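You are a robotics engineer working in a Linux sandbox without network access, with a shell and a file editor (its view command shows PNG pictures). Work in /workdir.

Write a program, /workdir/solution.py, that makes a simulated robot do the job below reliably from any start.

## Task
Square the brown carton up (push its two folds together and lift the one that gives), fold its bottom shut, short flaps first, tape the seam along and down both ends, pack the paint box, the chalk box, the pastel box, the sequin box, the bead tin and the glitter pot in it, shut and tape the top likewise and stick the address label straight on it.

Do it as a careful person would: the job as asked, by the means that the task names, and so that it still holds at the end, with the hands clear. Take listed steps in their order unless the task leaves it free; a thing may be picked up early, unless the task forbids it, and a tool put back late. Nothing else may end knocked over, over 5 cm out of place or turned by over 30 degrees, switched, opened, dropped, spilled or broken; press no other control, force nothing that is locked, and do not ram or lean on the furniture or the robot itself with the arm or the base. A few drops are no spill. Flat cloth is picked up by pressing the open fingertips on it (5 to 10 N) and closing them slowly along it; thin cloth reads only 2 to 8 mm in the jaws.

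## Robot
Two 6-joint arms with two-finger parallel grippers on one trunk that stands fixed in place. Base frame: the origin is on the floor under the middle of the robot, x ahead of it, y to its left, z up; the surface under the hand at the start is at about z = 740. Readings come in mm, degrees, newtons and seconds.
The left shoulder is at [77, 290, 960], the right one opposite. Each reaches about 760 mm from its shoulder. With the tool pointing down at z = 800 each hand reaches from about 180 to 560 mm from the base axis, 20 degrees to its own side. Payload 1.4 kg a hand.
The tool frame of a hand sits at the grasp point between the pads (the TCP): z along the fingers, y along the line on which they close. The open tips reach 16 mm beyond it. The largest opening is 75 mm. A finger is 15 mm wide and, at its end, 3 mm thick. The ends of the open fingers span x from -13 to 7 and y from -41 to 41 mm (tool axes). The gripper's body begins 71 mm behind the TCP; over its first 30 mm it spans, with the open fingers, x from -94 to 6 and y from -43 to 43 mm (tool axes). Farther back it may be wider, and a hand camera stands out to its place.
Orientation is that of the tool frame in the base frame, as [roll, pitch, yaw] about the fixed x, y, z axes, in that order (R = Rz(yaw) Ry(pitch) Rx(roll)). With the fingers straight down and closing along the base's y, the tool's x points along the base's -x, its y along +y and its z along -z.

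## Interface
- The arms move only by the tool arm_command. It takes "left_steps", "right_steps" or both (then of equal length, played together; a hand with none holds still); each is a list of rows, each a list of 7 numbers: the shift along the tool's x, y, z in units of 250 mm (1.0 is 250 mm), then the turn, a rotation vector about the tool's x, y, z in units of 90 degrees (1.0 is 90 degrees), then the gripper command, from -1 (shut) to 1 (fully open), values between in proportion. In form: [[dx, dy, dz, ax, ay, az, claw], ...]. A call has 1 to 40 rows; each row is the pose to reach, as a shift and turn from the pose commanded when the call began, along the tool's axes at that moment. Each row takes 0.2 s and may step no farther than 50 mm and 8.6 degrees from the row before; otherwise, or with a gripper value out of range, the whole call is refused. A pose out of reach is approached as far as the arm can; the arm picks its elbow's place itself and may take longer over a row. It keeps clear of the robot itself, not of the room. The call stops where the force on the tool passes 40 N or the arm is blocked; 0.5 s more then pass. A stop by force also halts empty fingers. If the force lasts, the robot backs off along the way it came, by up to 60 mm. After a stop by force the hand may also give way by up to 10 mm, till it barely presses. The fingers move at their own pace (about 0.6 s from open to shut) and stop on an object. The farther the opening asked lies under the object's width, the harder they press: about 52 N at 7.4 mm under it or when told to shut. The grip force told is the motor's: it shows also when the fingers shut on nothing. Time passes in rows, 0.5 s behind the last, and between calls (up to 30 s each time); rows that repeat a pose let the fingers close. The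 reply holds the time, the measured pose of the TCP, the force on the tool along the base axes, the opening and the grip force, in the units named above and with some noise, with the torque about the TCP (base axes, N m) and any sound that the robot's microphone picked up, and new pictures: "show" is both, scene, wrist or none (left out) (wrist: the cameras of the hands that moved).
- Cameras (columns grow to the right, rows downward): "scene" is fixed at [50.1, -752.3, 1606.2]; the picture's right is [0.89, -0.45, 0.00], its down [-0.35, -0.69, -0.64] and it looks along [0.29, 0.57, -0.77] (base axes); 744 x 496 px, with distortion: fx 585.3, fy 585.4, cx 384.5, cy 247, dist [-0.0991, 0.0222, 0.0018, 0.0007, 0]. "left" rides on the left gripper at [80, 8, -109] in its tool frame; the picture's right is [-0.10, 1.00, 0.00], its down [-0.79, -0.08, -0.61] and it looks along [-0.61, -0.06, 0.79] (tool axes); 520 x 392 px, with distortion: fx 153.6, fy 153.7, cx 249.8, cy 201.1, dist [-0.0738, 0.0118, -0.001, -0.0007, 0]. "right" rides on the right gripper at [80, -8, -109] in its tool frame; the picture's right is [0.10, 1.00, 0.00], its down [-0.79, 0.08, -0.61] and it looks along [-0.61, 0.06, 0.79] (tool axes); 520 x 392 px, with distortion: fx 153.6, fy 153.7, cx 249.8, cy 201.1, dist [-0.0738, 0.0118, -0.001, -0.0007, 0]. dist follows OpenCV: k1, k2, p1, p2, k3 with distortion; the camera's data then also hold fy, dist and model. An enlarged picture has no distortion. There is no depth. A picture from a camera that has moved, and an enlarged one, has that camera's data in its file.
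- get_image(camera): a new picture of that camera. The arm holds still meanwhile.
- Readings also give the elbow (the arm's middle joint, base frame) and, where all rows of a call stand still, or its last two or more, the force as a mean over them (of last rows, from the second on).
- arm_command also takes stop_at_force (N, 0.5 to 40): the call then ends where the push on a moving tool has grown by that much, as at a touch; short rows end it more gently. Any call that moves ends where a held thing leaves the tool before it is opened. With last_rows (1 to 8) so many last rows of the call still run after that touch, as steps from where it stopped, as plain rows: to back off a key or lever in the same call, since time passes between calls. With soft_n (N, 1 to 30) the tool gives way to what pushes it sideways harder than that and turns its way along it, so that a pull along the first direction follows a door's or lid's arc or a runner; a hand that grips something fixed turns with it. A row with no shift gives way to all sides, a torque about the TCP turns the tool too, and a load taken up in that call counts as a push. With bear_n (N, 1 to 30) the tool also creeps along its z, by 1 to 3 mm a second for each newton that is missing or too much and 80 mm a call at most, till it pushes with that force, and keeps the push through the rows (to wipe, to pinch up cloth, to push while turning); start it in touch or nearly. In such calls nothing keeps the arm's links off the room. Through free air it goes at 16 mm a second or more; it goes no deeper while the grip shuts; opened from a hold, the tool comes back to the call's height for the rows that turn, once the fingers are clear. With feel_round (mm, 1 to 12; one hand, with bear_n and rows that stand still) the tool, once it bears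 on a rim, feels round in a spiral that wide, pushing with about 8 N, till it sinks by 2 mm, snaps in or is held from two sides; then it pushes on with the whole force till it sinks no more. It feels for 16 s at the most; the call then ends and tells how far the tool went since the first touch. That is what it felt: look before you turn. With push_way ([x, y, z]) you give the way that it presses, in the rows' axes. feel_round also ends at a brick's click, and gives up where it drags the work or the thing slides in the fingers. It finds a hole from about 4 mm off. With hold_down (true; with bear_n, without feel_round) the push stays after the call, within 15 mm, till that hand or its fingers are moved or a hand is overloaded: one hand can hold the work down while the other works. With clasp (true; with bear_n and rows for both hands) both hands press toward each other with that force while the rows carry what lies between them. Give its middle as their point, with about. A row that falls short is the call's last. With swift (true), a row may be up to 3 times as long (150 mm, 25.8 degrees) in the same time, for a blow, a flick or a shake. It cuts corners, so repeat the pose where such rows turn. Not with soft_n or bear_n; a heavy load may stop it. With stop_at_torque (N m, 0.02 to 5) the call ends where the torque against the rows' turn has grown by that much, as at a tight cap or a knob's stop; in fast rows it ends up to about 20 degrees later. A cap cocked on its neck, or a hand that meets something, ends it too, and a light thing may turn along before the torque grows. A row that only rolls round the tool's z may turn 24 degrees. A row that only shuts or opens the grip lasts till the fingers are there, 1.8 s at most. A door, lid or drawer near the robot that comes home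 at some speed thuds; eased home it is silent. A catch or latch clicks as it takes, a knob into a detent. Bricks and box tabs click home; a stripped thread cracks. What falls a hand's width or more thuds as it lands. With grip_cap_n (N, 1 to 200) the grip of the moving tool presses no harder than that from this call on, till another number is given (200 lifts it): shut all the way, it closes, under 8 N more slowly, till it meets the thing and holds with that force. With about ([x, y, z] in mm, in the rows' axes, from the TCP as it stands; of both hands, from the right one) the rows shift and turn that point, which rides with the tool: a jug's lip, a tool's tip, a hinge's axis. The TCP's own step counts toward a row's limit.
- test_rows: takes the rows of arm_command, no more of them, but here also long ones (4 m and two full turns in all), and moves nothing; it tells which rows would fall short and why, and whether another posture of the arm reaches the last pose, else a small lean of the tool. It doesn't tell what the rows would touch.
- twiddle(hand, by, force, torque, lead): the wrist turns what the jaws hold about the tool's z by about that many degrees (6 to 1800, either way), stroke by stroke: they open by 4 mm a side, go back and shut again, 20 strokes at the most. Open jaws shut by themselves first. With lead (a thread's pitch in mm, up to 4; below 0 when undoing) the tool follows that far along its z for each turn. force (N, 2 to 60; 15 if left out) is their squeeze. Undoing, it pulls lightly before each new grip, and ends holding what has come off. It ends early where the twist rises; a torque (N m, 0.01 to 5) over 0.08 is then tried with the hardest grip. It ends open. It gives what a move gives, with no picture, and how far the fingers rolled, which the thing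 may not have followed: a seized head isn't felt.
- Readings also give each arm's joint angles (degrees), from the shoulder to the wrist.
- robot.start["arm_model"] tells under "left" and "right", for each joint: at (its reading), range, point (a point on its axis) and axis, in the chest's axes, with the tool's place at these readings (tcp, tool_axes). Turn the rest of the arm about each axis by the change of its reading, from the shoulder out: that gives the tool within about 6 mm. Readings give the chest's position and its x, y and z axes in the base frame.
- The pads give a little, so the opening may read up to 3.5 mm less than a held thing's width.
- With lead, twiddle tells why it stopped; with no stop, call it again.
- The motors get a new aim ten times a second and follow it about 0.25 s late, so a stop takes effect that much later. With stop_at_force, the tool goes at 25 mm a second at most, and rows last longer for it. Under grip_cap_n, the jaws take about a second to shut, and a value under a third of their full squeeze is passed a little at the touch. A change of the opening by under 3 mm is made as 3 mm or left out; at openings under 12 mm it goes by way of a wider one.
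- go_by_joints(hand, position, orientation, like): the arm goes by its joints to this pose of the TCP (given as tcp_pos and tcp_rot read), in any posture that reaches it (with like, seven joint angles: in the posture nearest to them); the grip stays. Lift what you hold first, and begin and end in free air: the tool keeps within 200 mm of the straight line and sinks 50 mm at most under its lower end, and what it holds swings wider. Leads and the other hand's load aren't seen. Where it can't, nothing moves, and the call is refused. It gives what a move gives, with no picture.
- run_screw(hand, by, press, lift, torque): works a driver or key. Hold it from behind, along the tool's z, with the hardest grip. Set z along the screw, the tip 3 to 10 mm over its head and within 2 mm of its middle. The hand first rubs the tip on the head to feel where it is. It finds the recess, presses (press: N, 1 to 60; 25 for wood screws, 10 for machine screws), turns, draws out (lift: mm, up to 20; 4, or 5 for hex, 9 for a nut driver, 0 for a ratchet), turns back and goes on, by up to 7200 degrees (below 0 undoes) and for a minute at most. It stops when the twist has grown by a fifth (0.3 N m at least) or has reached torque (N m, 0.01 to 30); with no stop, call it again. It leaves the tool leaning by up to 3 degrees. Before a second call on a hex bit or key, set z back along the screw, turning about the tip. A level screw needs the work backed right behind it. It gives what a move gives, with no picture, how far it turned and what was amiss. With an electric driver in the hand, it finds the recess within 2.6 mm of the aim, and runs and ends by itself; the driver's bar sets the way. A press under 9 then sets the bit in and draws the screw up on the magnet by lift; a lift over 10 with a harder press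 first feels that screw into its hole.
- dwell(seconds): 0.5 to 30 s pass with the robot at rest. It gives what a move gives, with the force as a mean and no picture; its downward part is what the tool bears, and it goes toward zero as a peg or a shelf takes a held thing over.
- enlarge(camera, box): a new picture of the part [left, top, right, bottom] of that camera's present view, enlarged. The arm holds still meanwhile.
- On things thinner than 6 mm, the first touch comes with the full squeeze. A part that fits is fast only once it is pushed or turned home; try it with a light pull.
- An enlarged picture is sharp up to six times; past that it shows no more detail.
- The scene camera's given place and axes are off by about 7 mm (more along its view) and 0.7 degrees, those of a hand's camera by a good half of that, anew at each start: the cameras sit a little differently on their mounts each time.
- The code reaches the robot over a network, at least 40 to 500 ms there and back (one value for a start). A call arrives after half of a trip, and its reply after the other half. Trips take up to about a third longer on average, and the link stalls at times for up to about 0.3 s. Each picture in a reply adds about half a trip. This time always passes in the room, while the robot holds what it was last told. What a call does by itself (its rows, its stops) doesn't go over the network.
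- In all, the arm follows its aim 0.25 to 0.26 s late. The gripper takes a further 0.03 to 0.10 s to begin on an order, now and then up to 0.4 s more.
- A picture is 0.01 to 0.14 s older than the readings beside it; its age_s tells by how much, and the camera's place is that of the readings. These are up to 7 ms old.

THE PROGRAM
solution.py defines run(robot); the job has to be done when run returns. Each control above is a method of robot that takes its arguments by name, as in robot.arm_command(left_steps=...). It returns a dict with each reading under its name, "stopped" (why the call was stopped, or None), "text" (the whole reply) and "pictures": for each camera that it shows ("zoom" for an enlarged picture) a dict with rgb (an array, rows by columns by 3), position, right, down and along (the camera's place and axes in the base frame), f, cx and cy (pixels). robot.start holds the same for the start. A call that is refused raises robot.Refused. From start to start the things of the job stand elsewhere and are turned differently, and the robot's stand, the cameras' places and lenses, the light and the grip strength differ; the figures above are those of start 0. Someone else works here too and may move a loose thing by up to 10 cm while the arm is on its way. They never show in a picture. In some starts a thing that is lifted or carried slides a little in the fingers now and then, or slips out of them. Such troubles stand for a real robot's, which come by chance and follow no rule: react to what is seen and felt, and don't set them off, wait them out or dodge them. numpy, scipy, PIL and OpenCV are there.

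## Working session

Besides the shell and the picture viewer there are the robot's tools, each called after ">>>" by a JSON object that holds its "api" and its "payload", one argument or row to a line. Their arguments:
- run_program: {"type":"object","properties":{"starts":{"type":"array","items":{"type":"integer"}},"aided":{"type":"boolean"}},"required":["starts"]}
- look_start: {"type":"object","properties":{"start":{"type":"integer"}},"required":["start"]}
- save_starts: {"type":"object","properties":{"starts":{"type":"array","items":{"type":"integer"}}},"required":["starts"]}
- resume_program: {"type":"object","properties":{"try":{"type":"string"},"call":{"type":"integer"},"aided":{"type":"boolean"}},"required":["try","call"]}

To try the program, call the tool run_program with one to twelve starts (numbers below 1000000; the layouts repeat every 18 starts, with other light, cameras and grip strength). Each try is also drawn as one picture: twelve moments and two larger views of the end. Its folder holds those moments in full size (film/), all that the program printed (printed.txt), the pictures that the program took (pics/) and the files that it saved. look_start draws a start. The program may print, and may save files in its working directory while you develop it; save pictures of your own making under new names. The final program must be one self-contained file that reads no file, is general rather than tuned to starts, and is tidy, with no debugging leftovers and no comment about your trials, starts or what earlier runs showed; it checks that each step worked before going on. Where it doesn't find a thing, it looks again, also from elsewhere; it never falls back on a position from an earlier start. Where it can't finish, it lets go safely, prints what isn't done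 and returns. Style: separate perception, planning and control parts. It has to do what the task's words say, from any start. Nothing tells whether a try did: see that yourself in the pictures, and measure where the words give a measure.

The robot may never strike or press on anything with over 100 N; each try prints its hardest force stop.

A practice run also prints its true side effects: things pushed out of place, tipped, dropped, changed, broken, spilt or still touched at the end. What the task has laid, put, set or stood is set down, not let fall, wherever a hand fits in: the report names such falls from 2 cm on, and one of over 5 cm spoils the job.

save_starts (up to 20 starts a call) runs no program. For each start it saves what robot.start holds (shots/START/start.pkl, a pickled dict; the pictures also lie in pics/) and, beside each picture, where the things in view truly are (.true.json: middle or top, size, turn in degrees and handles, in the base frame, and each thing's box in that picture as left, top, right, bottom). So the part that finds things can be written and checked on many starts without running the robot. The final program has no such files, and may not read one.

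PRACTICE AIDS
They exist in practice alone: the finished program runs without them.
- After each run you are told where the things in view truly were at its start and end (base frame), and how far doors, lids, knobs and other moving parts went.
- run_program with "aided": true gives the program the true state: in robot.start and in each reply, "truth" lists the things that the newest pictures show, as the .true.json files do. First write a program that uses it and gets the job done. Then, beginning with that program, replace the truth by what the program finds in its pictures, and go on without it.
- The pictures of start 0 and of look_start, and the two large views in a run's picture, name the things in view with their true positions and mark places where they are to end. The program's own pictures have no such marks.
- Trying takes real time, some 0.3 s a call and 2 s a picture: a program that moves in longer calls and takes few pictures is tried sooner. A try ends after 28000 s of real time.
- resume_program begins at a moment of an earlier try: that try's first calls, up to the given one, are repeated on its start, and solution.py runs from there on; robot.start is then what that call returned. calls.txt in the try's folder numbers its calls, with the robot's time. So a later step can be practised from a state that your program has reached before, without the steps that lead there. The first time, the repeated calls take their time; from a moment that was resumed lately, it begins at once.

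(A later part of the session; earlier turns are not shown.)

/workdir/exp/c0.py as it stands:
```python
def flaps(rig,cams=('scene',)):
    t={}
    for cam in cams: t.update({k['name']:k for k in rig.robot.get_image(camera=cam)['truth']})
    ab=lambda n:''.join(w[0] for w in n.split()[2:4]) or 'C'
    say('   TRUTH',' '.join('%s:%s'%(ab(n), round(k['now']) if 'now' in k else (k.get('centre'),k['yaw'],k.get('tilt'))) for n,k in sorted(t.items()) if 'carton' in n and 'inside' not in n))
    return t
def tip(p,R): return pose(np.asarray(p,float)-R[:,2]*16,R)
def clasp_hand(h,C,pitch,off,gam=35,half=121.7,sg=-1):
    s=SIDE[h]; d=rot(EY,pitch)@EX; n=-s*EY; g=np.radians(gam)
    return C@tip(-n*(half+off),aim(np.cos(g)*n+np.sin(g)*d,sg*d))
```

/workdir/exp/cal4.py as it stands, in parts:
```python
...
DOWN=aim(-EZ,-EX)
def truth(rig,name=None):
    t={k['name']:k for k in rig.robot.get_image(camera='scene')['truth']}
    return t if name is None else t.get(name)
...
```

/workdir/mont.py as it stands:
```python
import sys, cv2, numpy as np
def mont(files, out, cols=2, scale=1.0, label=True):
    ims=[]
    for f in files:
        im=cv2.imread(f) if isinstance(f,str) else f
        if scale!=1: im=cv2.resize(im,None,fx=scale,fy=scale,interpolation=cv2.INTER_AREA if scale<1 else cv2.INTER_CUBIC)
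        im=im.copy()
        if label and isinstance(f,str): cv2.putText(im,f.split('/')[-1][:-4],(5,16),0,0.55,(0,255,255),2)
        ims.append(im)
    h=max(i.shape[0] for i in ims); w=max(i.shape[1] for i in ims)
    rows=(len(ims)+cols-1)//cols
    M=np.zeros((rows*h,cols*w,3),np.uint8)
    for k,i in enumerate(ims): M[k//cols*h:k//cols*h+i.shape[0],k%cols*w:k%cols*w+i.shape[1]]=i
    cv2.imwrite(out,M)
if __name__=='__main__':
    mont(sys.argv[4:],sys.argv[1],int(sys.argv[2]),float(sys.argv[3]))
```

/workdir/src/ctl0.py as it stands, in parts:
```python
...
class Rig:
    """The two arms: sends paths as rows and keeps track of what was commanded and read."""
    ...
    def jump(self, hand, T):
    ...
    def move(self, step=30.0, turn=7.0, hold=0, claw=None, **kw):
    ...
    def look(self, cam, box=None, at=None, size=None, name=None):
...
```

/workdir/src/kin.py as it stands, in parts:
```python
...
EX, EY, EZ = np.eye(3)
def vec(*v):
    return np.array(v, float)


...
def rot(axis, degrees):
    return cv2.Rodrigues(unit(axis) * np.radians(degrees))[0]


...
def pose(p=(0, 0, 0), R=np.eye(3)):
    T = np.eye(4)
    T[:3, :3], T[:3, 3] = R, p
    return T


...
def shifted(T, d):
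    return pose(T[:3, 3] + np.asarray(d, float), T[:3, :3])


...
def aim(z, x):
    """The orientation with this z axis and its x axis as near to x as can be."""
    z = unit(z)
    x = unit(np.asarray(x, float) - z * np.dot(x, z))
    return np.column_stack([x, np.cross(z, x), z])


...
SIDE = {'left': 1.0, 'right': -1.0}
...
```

>>> {"api": "resume_program", "payload": {
  "try": "009_start4",
  "call": 51,
  "aided": true
}}

```text
start 4: the program ran to its end; ended at 175 s after 60 calls; force stops 0; side effects: none; picture: runs/022_start4/film.png
truly, at the start (base frame, mm): brown carton middle [441.0, -61.0, 742.0], turned -110.0 degrees; paint box middle [465.0, 187.0, 754.0], turned 158.0 degrees; brown carton inside top [400.0, -45.0, 828.0], turned -110.0 degrees; chalk box middle [345.0, 187.0, 751.0], turned -102.0 degrees; pastel box middle [447.0, 299.0, 750.0], turned -51.0 degrees; sequin box middle [589.0, 113.0, 752.0], turned 129.0 degrees; bead tin middle [569.0, 216.0, 752.0], turned -116.0 degrees; glitter pot middle [677.0, 190.0, 756.0], turned 167.0 degrees; address label middle [681.0, -525.0, 815.0], turned -95.0 degrees; wooden gift tray middle [350.0, 480.0, 755.0], turned -90.0 degrees; round tape measure middle [394.0, 658.0, 752.0], turned 90.0 degrees; brown carton back bottom flap middle [294.0, -187.0, 752.0], turned to 0.0 degrees (shut 90.0, open 0.0); ribbon roll middle [220.0, 658.0, 753.0], turned 90.0 degrees; needle case middle [451.0, 658.0, 763.0], turned 90.0 degrees; brown carton right bottom flap middle [285.0, -221.0, 745.0], turned to -0.0 degrees (shut 90.0, open 0.0); brown carton back wall middle [382.0, -220.0, 752.0], turned to 178.0 degrees (shut 90.0, open 0.0)
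truly, at the end (base frame, mm): brown carton middle [411.0, -57.0, 742.0], turned -104.0 degrees; paint box middle [478.0, 216.0, 754.0], turned 148.0 degrees; brown carton inside top [368.0, -46.0, 828.0], turned -104.0 degrees; chalk box middle [345.0, 187.0, 751.0], turned -102.0 degrees; pastel box middle [448.0, 301.0, 750.0], turned -49.0 degrees; sequin box middle [589.0, 113.0, 752.0], turned 129.0 degrees; bead tin middle [569.0, 216.0, 752.0], turned -116.0 degrees; glitter pot middle [677.0, 190.0, 756.0], turned 167.0 degrees; address label middle [681.0, -525.0, 815.0], turned -95.0 degrees; brown carton right wall middle [380.0, -180.0, 828.0], turned to 86.6 degrees (shut 90.0, open 0.0); brown carton left wall middle [439.0, 57.0, 829.0], turned to 86.6 degrees (shut 90.0, open 0.0); brown carton right bottom flap middle [292.0, -158.0, 828.0], turned to -0.3 degrees (shut 90.0, open 0.0); brown carton right top flap middle [467.0, -202.0, 828.0], turned to 0.1 degrees (shut 90.0, open 0.0); brown carton left bottom flap middle [352.0, 79.0, 829.0], turned to 0.2 degrees (shut 90.0, open 0.0); brown carton left top flap middle [526.0, 34.0, 829.0], turned to 1.2 degrees (shut 90.0, open 0.0); brown carton back wall middle [408.0, -66.0, 915.0], turned to 93.4 degrees (shut 90.0, open 0.0)
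truly, parts that move: brown carton back bottom flap turns from 90 (shut) to 0 (open) degrees: 0 at the start, 0 to 0.1 on the way, 0.1 at the end; brown carton right bottom flap turns from 90 (shut) to 0 (open) degrees: -0 at the start, -0.3 to -0 on the way, -0.3 at the end; brown carton back wall turns from 90 (shut) to 0 (open) degrees: 178 at the start, 88.7 to 178 on the way, 93.4 at the end; brown carton right wall turns from 90 (shut) to 0 (open) degrees: 86.6 at the start, 86.5 to 91.3 on the way, 86.6 at the end; brown carton right top flap turns from 90 (shut) to 0 (open) degrees: 0.1 at the start, 0.1 to 0.1 on the way, 0.1 at the end; brown carton left wall turns from 90 (shut) to 0 (open) degrees: 86.6 at the start, 86.5 to 91.3 on the way, 86.6 at the end; brown carton left top flap turns from 90 (shut) to 0 (open) degrees: 1.2 at the start, 1.2 to 1.2 on the way, 1.2 at the end; brown carton left bottom flap turns from 90 (shut) to 0 (open) degrees: 0.3 at the start, 0.2 to 0.3 on the way, 0.2 at the end
```

```bash
cd /workdir; ./show 3 0.7
```

```text
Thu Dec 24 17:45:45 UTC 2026
35 35 -1 4.5 1 e [ 0.3 -1.2] [404.0, -74.0, 742.0] [373.0, -191.0, 829.0] [ 2.7  3.8 -1.5] [-1.4 -5.3 -3.1]
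28 35 -1 4.5 1 e [-1.5 -1.7] [407.0, -70.0, 760.0] [377.0, -189.0, 848.0] [ 2.8  1.9 -2. ] [-1.1 -3.  -2. ]
35 35 -1 4.5 -1 e [-0.1 -1.2] [409.0, -66.0, 742.0] [377.0, -185.0, 829.0] [ 2.7  3.9 -3.2] [-1.4 -4.1 -2.1]
45 80 -1 4.5 1 e [ 1.2 -1.5] [410.0, -61.0, 742.0] [379.0, -180.0, 829.0] [ 1.8  5.6 -1. ] [-1.3 -5.2 -0.5]
25 60 1 4.5 1 e [0.2 0.5] [410.0, -59.0, 742.0] [380.0, -175.0, 829.0] [ 0.5  4.5 -2.1] [-1.  -4.7 -1.2]
35 35 -1 8 1 e [-0.9 -1.1] [411.0, -56.0, 742.0] [381.0, -174.0, 829.0] [ 3.6  6.7 -1.1] [ 0.9 -5.9 -5.9]
```

```bash
cd /workdir; cat > exp/e10.py <<'E'
def experiment(robot):
    global say
    rig=Rig(robot); s0=say; say=lambda *a:None
    R=aim(vec(0.2,-0.3,-1),vec(-1,0,0))
    rig.jump('left',tip((440,40,830),R))
    rig.move(left=[tip((440,40,760),R),(tip((440,40,749),R),-EZ*20)],step=15,claw=-1)
    c=vec(370,-225,752)
    for ax,a,claw in [('y',a,-1) for a in (-50,-42,-36,-30,-20,0,15,22,28,34)]+[('y',a,0.3) for a in (-42,-36,25)]+[('x',a,-1) for a in (15,30,45,60)]:
        R=rot(EY,a)@DOWN if ax=='y' else rot(EY,-a)@rot(EZ,-90)@DOWN
        dz=7*abs(np.sin(np.radians(a)))
        rig.move(right=tip(c+(0,-40,25),R),claw=claw); f=[]
        rig.move(right=(tip(c+(0,-40,dz),R),-EZ*5),step=8)
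        for y in (40,-40):
            rig.move(right=(tip(c+(0,y,dz),R),-EZ*5),step=15); f.append(np.r_[rig.force['right'],(rig.read['right']-rig.aimed['right'])[1:3,3]])
        s0(ax,a,claw,'Fy,lag',(f[1]-f[0])[[1,3]]/2,'Fz,dz',(f[0]+f[1])[[2,4]]/2)
        rig.move(right=tip(c+(0,-40,25),R))
E
./b exp/g0.py exp/c0.py exp/e10.py
```

```text
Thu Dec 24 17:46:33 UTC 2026
```

>>> {"api": "run_program", "payload": {
  "starts": [4]
}}

```text
start 4: the program ran to its end; ended at 141 s after 87 calls; force stops 0; side effects: order carton left is still touched; picture: runs/023_start4/film.png
truly, at the start (base frame, mm): brown carton middle [441.0, -61.0, 742.0], turned -110.0 degrees; paint box middle [465.0, 187.0, 754.0], turned 158.0 degrees; brown carton inside top [400.0, -45.0, 828.0], turned -110.0 degrees; chalk box middle [345.0, 187.0, 751.0], turned -102.0 degrees; pastel box middle [447.0, 299.0, 750.0], turned -51.0 degrees; sequin box middle [589.0, 113.0, 752.0], turned 129.0 degrees; bead tin middle [569.0, 216.0, 752.0], turned -116.0 degrees; glitter pot middle [677.0, 190.0, 756.0], turned 167.0 degrees; address label middle [681.0, -525.0, 815.0], turned -95.0 degrees; wooden gift tray middle [350.0, 480.0, 755.0], turned -90.0 degrees; round tape measure middle [394.0, 658.0, 752.0], turned 90.0 degrees; brown carton back bottom flap middle [294.0, -187.0, 752.0], turned to 0.0 degrees (shut 90.0, open 0.0); ribbon roll middle [220.0, 658.0, 753.0], turned 90.0 degrees; needle case middle [451.0, 658.0, 763.0], turned 90.0 degrees; brown carton right bottom flap middle [285.0, -221.0, 745.0], turned to -0.0 degrees (shut 90.0, open 0.0); brown carton back wall middle [382.0, -220.0, 752.0], turned to 178.0 degrees (shut 90.0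, open 0.0)
truly, at the end (base frame, mm): brown carton middle [444.0, -58.0, 742.0], turned -109.0 degrees; paint box middle [465.0, 187.0, 754.0], turned 158.0 degrees; brown carton inside top [402.0, -43.0, 828.0], turned -109.0 degrees; chalk box middle [345.0, 187.0, 751.0], turned -102.0 degrees; pastel box middle [447.0, 299.0, 750.0], turned -51.0 degrees; sequin box middle [589.0, 113.0, 752.0], turned 129.0 degrees; bead tin middle [569.0, 216.0, 752.0], turned -116.0 degrees; glitter pot middle [677.0, 190.0, 756.0], turned 167.0 degrees; address label middle [681.0, -525.0, 815.0], turned -95.0 degrees; brown carton right wall middle [377.0, -251.0, 745.0], turned to 2.0 degrees (shut 90.0, open 0.0); brown carton back wall middle [389.0, -218.0, 752.0], turned to 178.0 degrees (shut 90.0, open 0.0); brown carton left wall middle [456.0, -24.0, 748.0], turned to 2.0 degrees (shut 90.0, open 0.0); brown carton left bottom flap middle [371.0, 5.0, 748.0], turned to -0.0 degrees (shut 90.0, open 0.0); brown carton right bottom flap middle [292.0, -222.0, 745.0], turned to 0.0 degrees (shut 90.0, open 0.0); brown carton right top flap middle [462.0, -281.0, 745.0], turned to -0.0 degrees (shut 90.0, open 0.0); brown carton back bottom flap middle [300.0, -187.0, 752.0], turned to 0.0 degrees (shut 90.0, open 0.0)
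truly, parts that move: brown carton back bottom flap turns from 90 (shut) to 0 (open) degrees: 0 at the start, 0 to 0 on the way, 0 at the end; brown carton right bottom flap turns from 90 (shut) to 0 (open) degrees: -0 at the start, -0 to -0 on the way, 0 at the end; brown carton back wall turns from 90 (shut) to 0 (open) degrees: 178 at the start, 178 to 178 on the way, 178 at the end; brown carton left wall turns from 90 (shut) to 0 (open) degrees: 2 at the start, 2 to 2 on the way, 2 at the end; brown carton left bottom flap turns from 90 (shut) to 0 (open) degrees: 0 at the start, 0 to 0 on the way, -0 at the end; brown carton front bottom flap turns from 90 (shut) to 0 (open) degrees: 0 at the start, 0 to 0.2 on the way, 0.2 at the end; brown carton left top flap turns from 90 (shut) to 0 (open) degrees: 0 at the start, 0 to 0 on the way, 0 at the end; brown carton front top flap turns from 90 (shut) to 0 (open) degrees: 0 at the start, 0 to 0 on the way, -0 at the end
```

```bash
cd /workdir; ./show 3 0.7
```

```text
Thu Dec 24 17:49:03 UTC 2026
y -50 -1 Fy,lag [1.4 1. ] Fz,dz [ 3.2 -2.2]
y -42 -1 Fy,lag [ 5.2 26.7] Fz,dz [ 5.6 -2.5]
y -36 -1 Fy,lag [ 2.9 24.8] Fz,dz [ 5.5 -2.6]
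y -30 -1 Fy,lag [ 3.8 25.4] Fz,dz [ 4.8 -2.6]
y -20 -1 Fy,lag [ 4.5 22.4] Fz,dz [ 4.7 -2.6]
y 0 -1 Fy,lag [ 3.4 20.6] Fz,dz [ 5.2 -2.3]
y 15 -1 Fy,lag [ 3.4 17.9] Fz,dz [ 4.5 -2.1]
y 22 -1 Fy,lag [ 4.3 20.7] Fz,dz [ 4.6 -2.1]
y 28 -1 Fy,lag [ 3.  19.6] Fz,dz [ 4.3 -1.9]
y 34 -1 Fy,lag [ 4.2 19. ] Fz,dz [ 6.2 -1.6]
y -42 0.3 Fy,lag [ 5.2 23.7] Fz,dz [ 5.9 -0.5]
y -36 0.3 Fy,lag [ 6.  33.3] Fz,dz [9.2 0.2]
y 25 0.3 Fy,lag [ 4.5 18.1] Fz,dz [ 5.4 -0.7]
x 15 -1 Fy,lag [ 5.  24.2] Fz,dz [ 3.5 -3.5]
x 30 -1 Fy,lag [ 4.2 17.8] Fz,dz [ 6.7 -4.4]
x 45 -1 Fy,lag [ 2.1 13. ] Fz,dz [ 2.9 -4.6]
x 60 -1 Fy,lag [1.9 9.5] Fz,dz [ 2.9 -2.8]
```

```bash
cd /workdir; cat > exp/e11.py <<'E'
def experiment(robot):
    rig=Rig(robot); c=None
    for gam,p0,sg,F,claw in [(35,35,-1,8,1)]:
        c=truth(rig,'brown carton') or c
        C=pose((*c['centre'][:2],835),rot(EZ,c['yaw']+90))
        def both(C,off,f): return {h:(clasp_hand(h,C,p0,off,gam,sg=sg),-SIDE[h]*C[:3,1]*f) for h in SIDE}
        for h in SIDE: rig.jump(h,shifted(clasp_hand(h,C,p0,70,gam,sg=sg),(0,0,80)))
        rig.move(**both(C,25,0),step=15,claw=claw); rig.move(**both(C,3,F),step=5,hold=2)
        for h in SIDE: rig.look(h,at=rig.read[h][:3,3],size=170)
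        for z in (5,10,20,30):
            rig.move(**both(shifted(C,(0,0,z)),3,F),step=3,hold=1); flaps(rig)
        for h in SIDE: rig.look(h,at=rig.read[h][:3,3],size=170)
        rig.move(**both(C,3,F),step=5); rig.move(**both(C,30,0),step=8)
        rig.move(**both(shifted(C,(0,0,30)),30,0),step=3,hold=1)
E
./b exp/g0.py exp/c0.py exp/e11.py
```

```text
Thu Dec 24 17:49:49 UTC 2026
```

>>> {"api": "resume_program", "payload": {
  "try": "009_start4",
  "call": 51,
  "aided": true
}}

```text
start 4: the program ran to its end; ended at 106 s after 20 calls; force stops 0; side effects: none; picture: runs/024_start4/film.png
truly, at the start (base frame, mm): brown carton middle [441.0, -61.0, 742.0], turned -110.0 degrees; paint box middle [465.0, 187.0, 754.0], turned 158.0 degrees; brown carton inside top [400.0, -45.0, 828.0], turned -110.0 degrees; chalk box middle [345.0, 187.0, 751.0], turned -102.0 degrees; pastel box middle [447.0, 299.0, 750.0], turned -51.0 degrees; sequin box middle [589.0, 113.0, 752.0], turned 129.0 degrees; bead tin middle [569.0, 216.0, 752.0], turned -116.0 degrees; glitter pot middle [677.0, 190.0, 756.0], turned 167.0 degrees; address label middle [681.0, -525.0, 815.0], turned -95.0 degrees; wooden gift tray middle [350.0, 480.0, 755.0], turned -90.0 degrees; round tape measure middle [394.0, 658.0, 752.0], turned 90.0 degrees; brown carton back bottom flap middle [294.0, -187.0, 752.0], turned to 0.0 degrees (shut 90.0, open 0.0); ribbon roll middle [220.0, 658.0, 753.0], turned 90.0 degrees; needle case middle [451.0, 658.0, 763.0], turned 90.0 degrees; brown carton right bottom flap middle [285.0, -221.0, 745.0], turned to -0.0 degrees (shut 90.0, open 0.0); brown carton back wall middle [382.0, -220.0, 752.0], turned to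 178.0 degrees (shut 90.0, open 0.0)
truly, at the end (base frame, mm): brown carton middle [404.0, -74.0, 742.0], turned -105.0 degrees; paint box middle [477.0, 213.0, 754.0], turned 146.0 degrees; chalk box middle [345.0, 187.0, 751.0], turned -102.0 degrees; pastel box middle [448.0, 300.0, 750.0], turned -50.0 degrees; sequin box middle [589.0, 113.0, 752.0], turned 129.0 degrees; bead tin middle [569.0, 216.0, 752.0], turned -116.0 degrees; glitter pot middle [677.0, 190.0, 756.0], turned 167.0 degrees; address label middle [681.0, -525.0, 815.0], turned -95.0 degrees; brown carton right wall middle [371.0, -197.0, 828.0], turned to 86.5 degrees (shut 90.0, open 0.0); brown carton left wall middle [434.0, 39.0, 829.0], turned to 86.5 degrees (shut 90.0, open 0.0); brown carton right top flap middle [458.0, -220.0, 828.0], turned to 0.1 degrees (shut 90.0, open 0.0); brown carton right bottom flap middle [284.0, -174.0, 828.0], turned to -0.3 degrees (shut 90.0, open 0.0); brown carton left top flap middle [520.0, 15.0, 829.0], turned to 1.2 degrees (shut 90.0, open 0.0); brown carton left bottom flap middle [347.0, 62.0, 829.0], turned to 0.2 degrees (shut 90.0, open 0.0); brown carton back wall middle [401.0, -84.0, 915.0], turned to 93.5 degrees (shut 90.0, open 0.0); brown carton back top flap middle [492.0, -108.0, 915.0], turned to 0.0 degrees (shut 90.0, open 0.0)
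truly, parts that move: brown carton back bottom flap turns from 90 (shut) to 0 (open) degrees: 0 at the start, 0 to 0.1 on the way, 0.1 at the end; brown carton right bottom flap turns from 90 (shut) to 0 (open) degrees: -0 at the start, -0.3 to -0 on the way, -0.3 at the end; brown carton back wall turns from 90 (shut) to 0 (open) degrees: 178 at the start, 89.8 to 178 on the way, 93.5 at the end; brown carton right wall turns from 90 (shut) to 0 (open) degrees: 86.6 at the start, 86.5 to 90.2 on the way, 86.5 at the end; brown carton right top flap turns from 90 (shut) to 0 (open) degrees: 0.1 at the start, 0.1 to 0.1 on the way, 0.1 at the end; brown carton left wall turns from 90 (shut) to 0 (open) degrees: 86.6 at the start, 86.5 to 90.2 on the way, 86.5 at the end; brown carton left top flap turns from 90 (shut) to 0 (open) degrees: 1.2 at the start, 1.2 to 1.2 on the way, 1.2 at the end; brown carton left bottom flap turns from 90 (shut) to 0 (open) degrees: 0.3 at the start, 0.2 to 0.3 on the way, 0.2 at the end
```

```bash
cd /workdir; ./show 4 0.8
```

```text
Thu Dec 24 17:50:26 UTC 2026
move 4 l [438.  80. 843.] err [1. 1. 3.] 0d F [-2.   1.9  3. ] o 74.9 
move 4 r [ 354. -229.  842.] err [-1.  1.  2.] 0d F [-1.  -1.2  2.3] o 74.9 
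move 5 l [430.  57. 842.] err [-1. -1.  2.] 1d F [2.5 8.4 0. ] o 74.9 
move 5 r [ 359. -209.  841.] err [-1. -1.  0.] 0d F [-2.4 -9.   0.7] o 74.9 
move 8 l [430.  57. 843.] err [-1. -1. -2.] 1d F [ 2.4  8.1 -3. ] o 74.9 
move 8 r [ 359. -209.  845.] err [-1. -1.  0.] 0d F [-1.8 -6.8 -2.2] o 74.9 
   TRUTH C:([404.0, -74.0, 742.0], -105.0, 0) bt:0 bw:90 lb:0 lt:1 lw:90 rb:0 rt:0 rw:90
move 10 l [431.  57. 848.] err [-1. -1. -3.] 1d F [ 2.1  7.5 -1.7] o 74.9 
move 10 r [ 360. -209.  849.] err [-0. -1. -1.] 0d F [-2.2 -8.1 -2.2] o 74.9 
   TRUTH C:([404.0, -74.0, 742.0], -105.0, 0) bt:0 bw:90 lb:0 lt:1 lw:90 rb:0 rt:0 rw:90
move 12 l [432.  58. 859.] err [ 0. -0. -1.] 1d F [ 3.9  7.3 -2. ] o 74.9 
move 12 r [ 361. -209.  860.] err [ 1. -1. -0.] 0d F [-1.8 -7.2 -2.7] o 74.9 
   TRUTH C:([404.0, -74.0, 742.0], -105.0, 0) bt:0 bw:90 lb:0 lt:1 lw:90 rb:0 rt:0 rw:90
move 14 l [431.  58. 869.] err [-1. -0. -1.] 1d F [ 1.9  8.4 -2. ] o 74.9 
move 14 r [ 360. -208.  869.] err [-0. -0. -1.] 0d F [-1.7 -9.  -0.3] o 74.9 
   TRUTH C:([404.0, -74.0, 742.0], -105.0, 0) bt:0 bw:90 lb:0 lt:1 lw:90 rb:0 rt:0 rw:90
move 18 l [430.  58. 841.] err [-1.  0.  1.] 0d F [0.9 7.  1.2] o 74.9 
move 18 r [ 359. -208.  840.] err [-1. -0. -0.] 0d F [-1.7 -7.8  1.3] o 74.9 
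move 19 l [436.  83. 839.] err [-2. -1. -2.] 0d F [-0.9  0.3 -0.2] o 74.9 
move 19 r [ 353. -233.  839.] err [-0.  1. -1.] 0d F [-0.7  1.9 -0.2] o 74.9 
move 20 l [439.  84. 867.] err [ 1. -0. -3.] 0d F [ 1.  -0.5 -1.1] o 74.9 
move 20 r [ 353. -235.  869.] err [ 0. -1. -1.] 0d F [ 0.5  2.5 -5.2] o 74.9 
```

View /workdir/tmp/a.png

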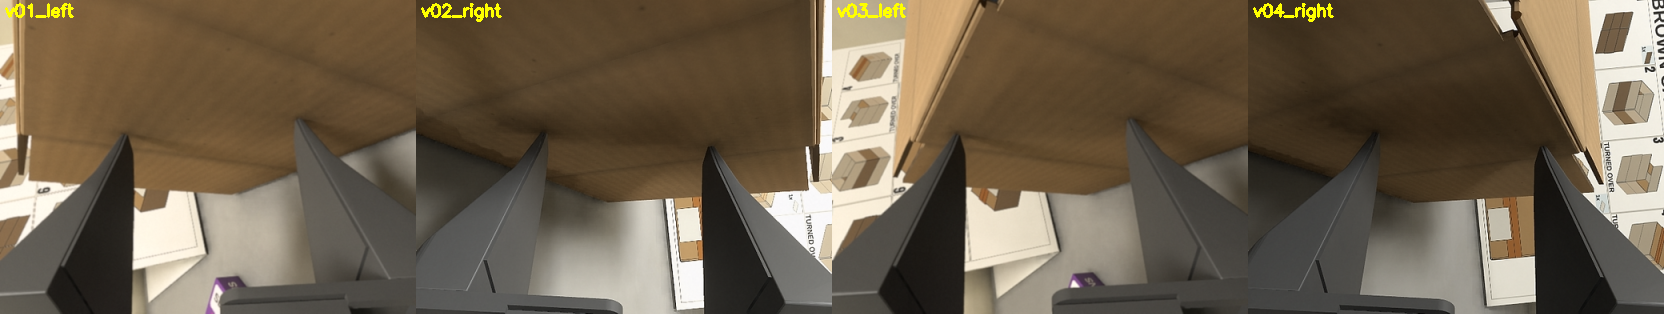

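```bash
cd /workdir && ls && cat b && cat show && cat tools.py && wc -l src/*.py exp/*.py
```

```text
__pycache__
b
build.sh
dry.py
embed.py
exp
mont.py
pics
py
runs
shots
show
solution.py
src
start0
tmp
tools.py
#!/bin/bash
cd /workdir; ./build.sh src/kin.py src/cam0.py src/ctl0.py src/dev.py exp/cal4.py "$@"; [ -n "$R" ] && python3 embed.py $R; python3 dry.py; date
#!/bin/bash
cd /workdir; d=$(ls -d runs/* | tail -1); rm -f tmp/a.png; date; grep -v '^jump' $d/dev.txt | sed "s/; the commanded pose now lies on the row's line, as far along as the tool got//; s/the force on the tool changed by as much as was asked/touch/" | cut -c1-${W:-260}; ls $d/v*.png >/dev/null 2>&1 && python3 mont.py tmp/a.png ${1:-3} ${2:-0.7} $(ls $d/v*.png)
import json, glob, pickle, sys
exec(open('/workdir/src/kin.py').read())
exec(open('/workdir/src/cam0.py').read())
from mont import mont
np.set_printoptions(precision=2,suppress=True,linewidth=170)
def pic(f):
    f=f[:-4] if f.endswith('.png') else f
    p=json.load(open(f+'.json')); p['rgb']=cv2.imread(f+'.png')[:,:,::-1].copy(); return p
def view(f): return View(pic(f))
def save(n,rgb): cv2.imwrite(n,rgb[:,:,::-1] if rgb.ndim==3 else rgb)
def last(): return sorted(glob.glob('/workdir/runs/*'))[-1]
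def tcp(r,h): return pose(r[h+'_tcp_pos'],Rotation.from_euler('xyz',r[h+'_tcp_rot'],degrees=True).as_matrix())
def dview(f):
    f=f[:-4] if f.endswith('.png') else f
    T,K,read=pickle.load(open(f+'.pkl','rb'))[:3]
    v=View(dict(rgb=cv2.imread(f+'.png')[:,:,::-1].copy(),f=K[0,0],cx=K[0,2],cy=K[1,2]),T); v.read=read; return v
def grid(im,lo,step,every=20):
    im=np.ascontiguousarray(im)
    for a in (0,1):
        n=im.shape[1-a]
        for v in range(int(np.ceil(lo[a]/every))*every,int(lo[a]+n*step),every):
            k=int((v-lo[a])/step); o=im.copy()
            cv2.line(o,(k,0) if a==0 else (0,k),(k,im.shape[0]) if a==0 else (im.shape[1],k),(255,255,0) if v else (255,0,0),1)
            im=cv2.addWeighted(im,.7,o,.3,0)
            cv2.putText(im,str(v),(k+1,10) if a==0 else (0,k-1),0,0.33,(0,255,255),1)
    return im
   32 src/cam0.py
  146 src/ctl0.py
   45 src/dev.py
  141 src/kin.py
   10 exp/c0.py
   13 exp/cal4.py
   29 exp/e1.py
   16 exp/e10.py
   14 exp/e11.py
   16 exp/e2.py
   34 exp/e3.py
   32 exp/e4.py
   22 exp/e5.py
   22 exp/e6.py
   17 exp/e7.py
   19 exp/e8.py
   15 exp/e9.py
   35 exp/g0.py
  658 total
```

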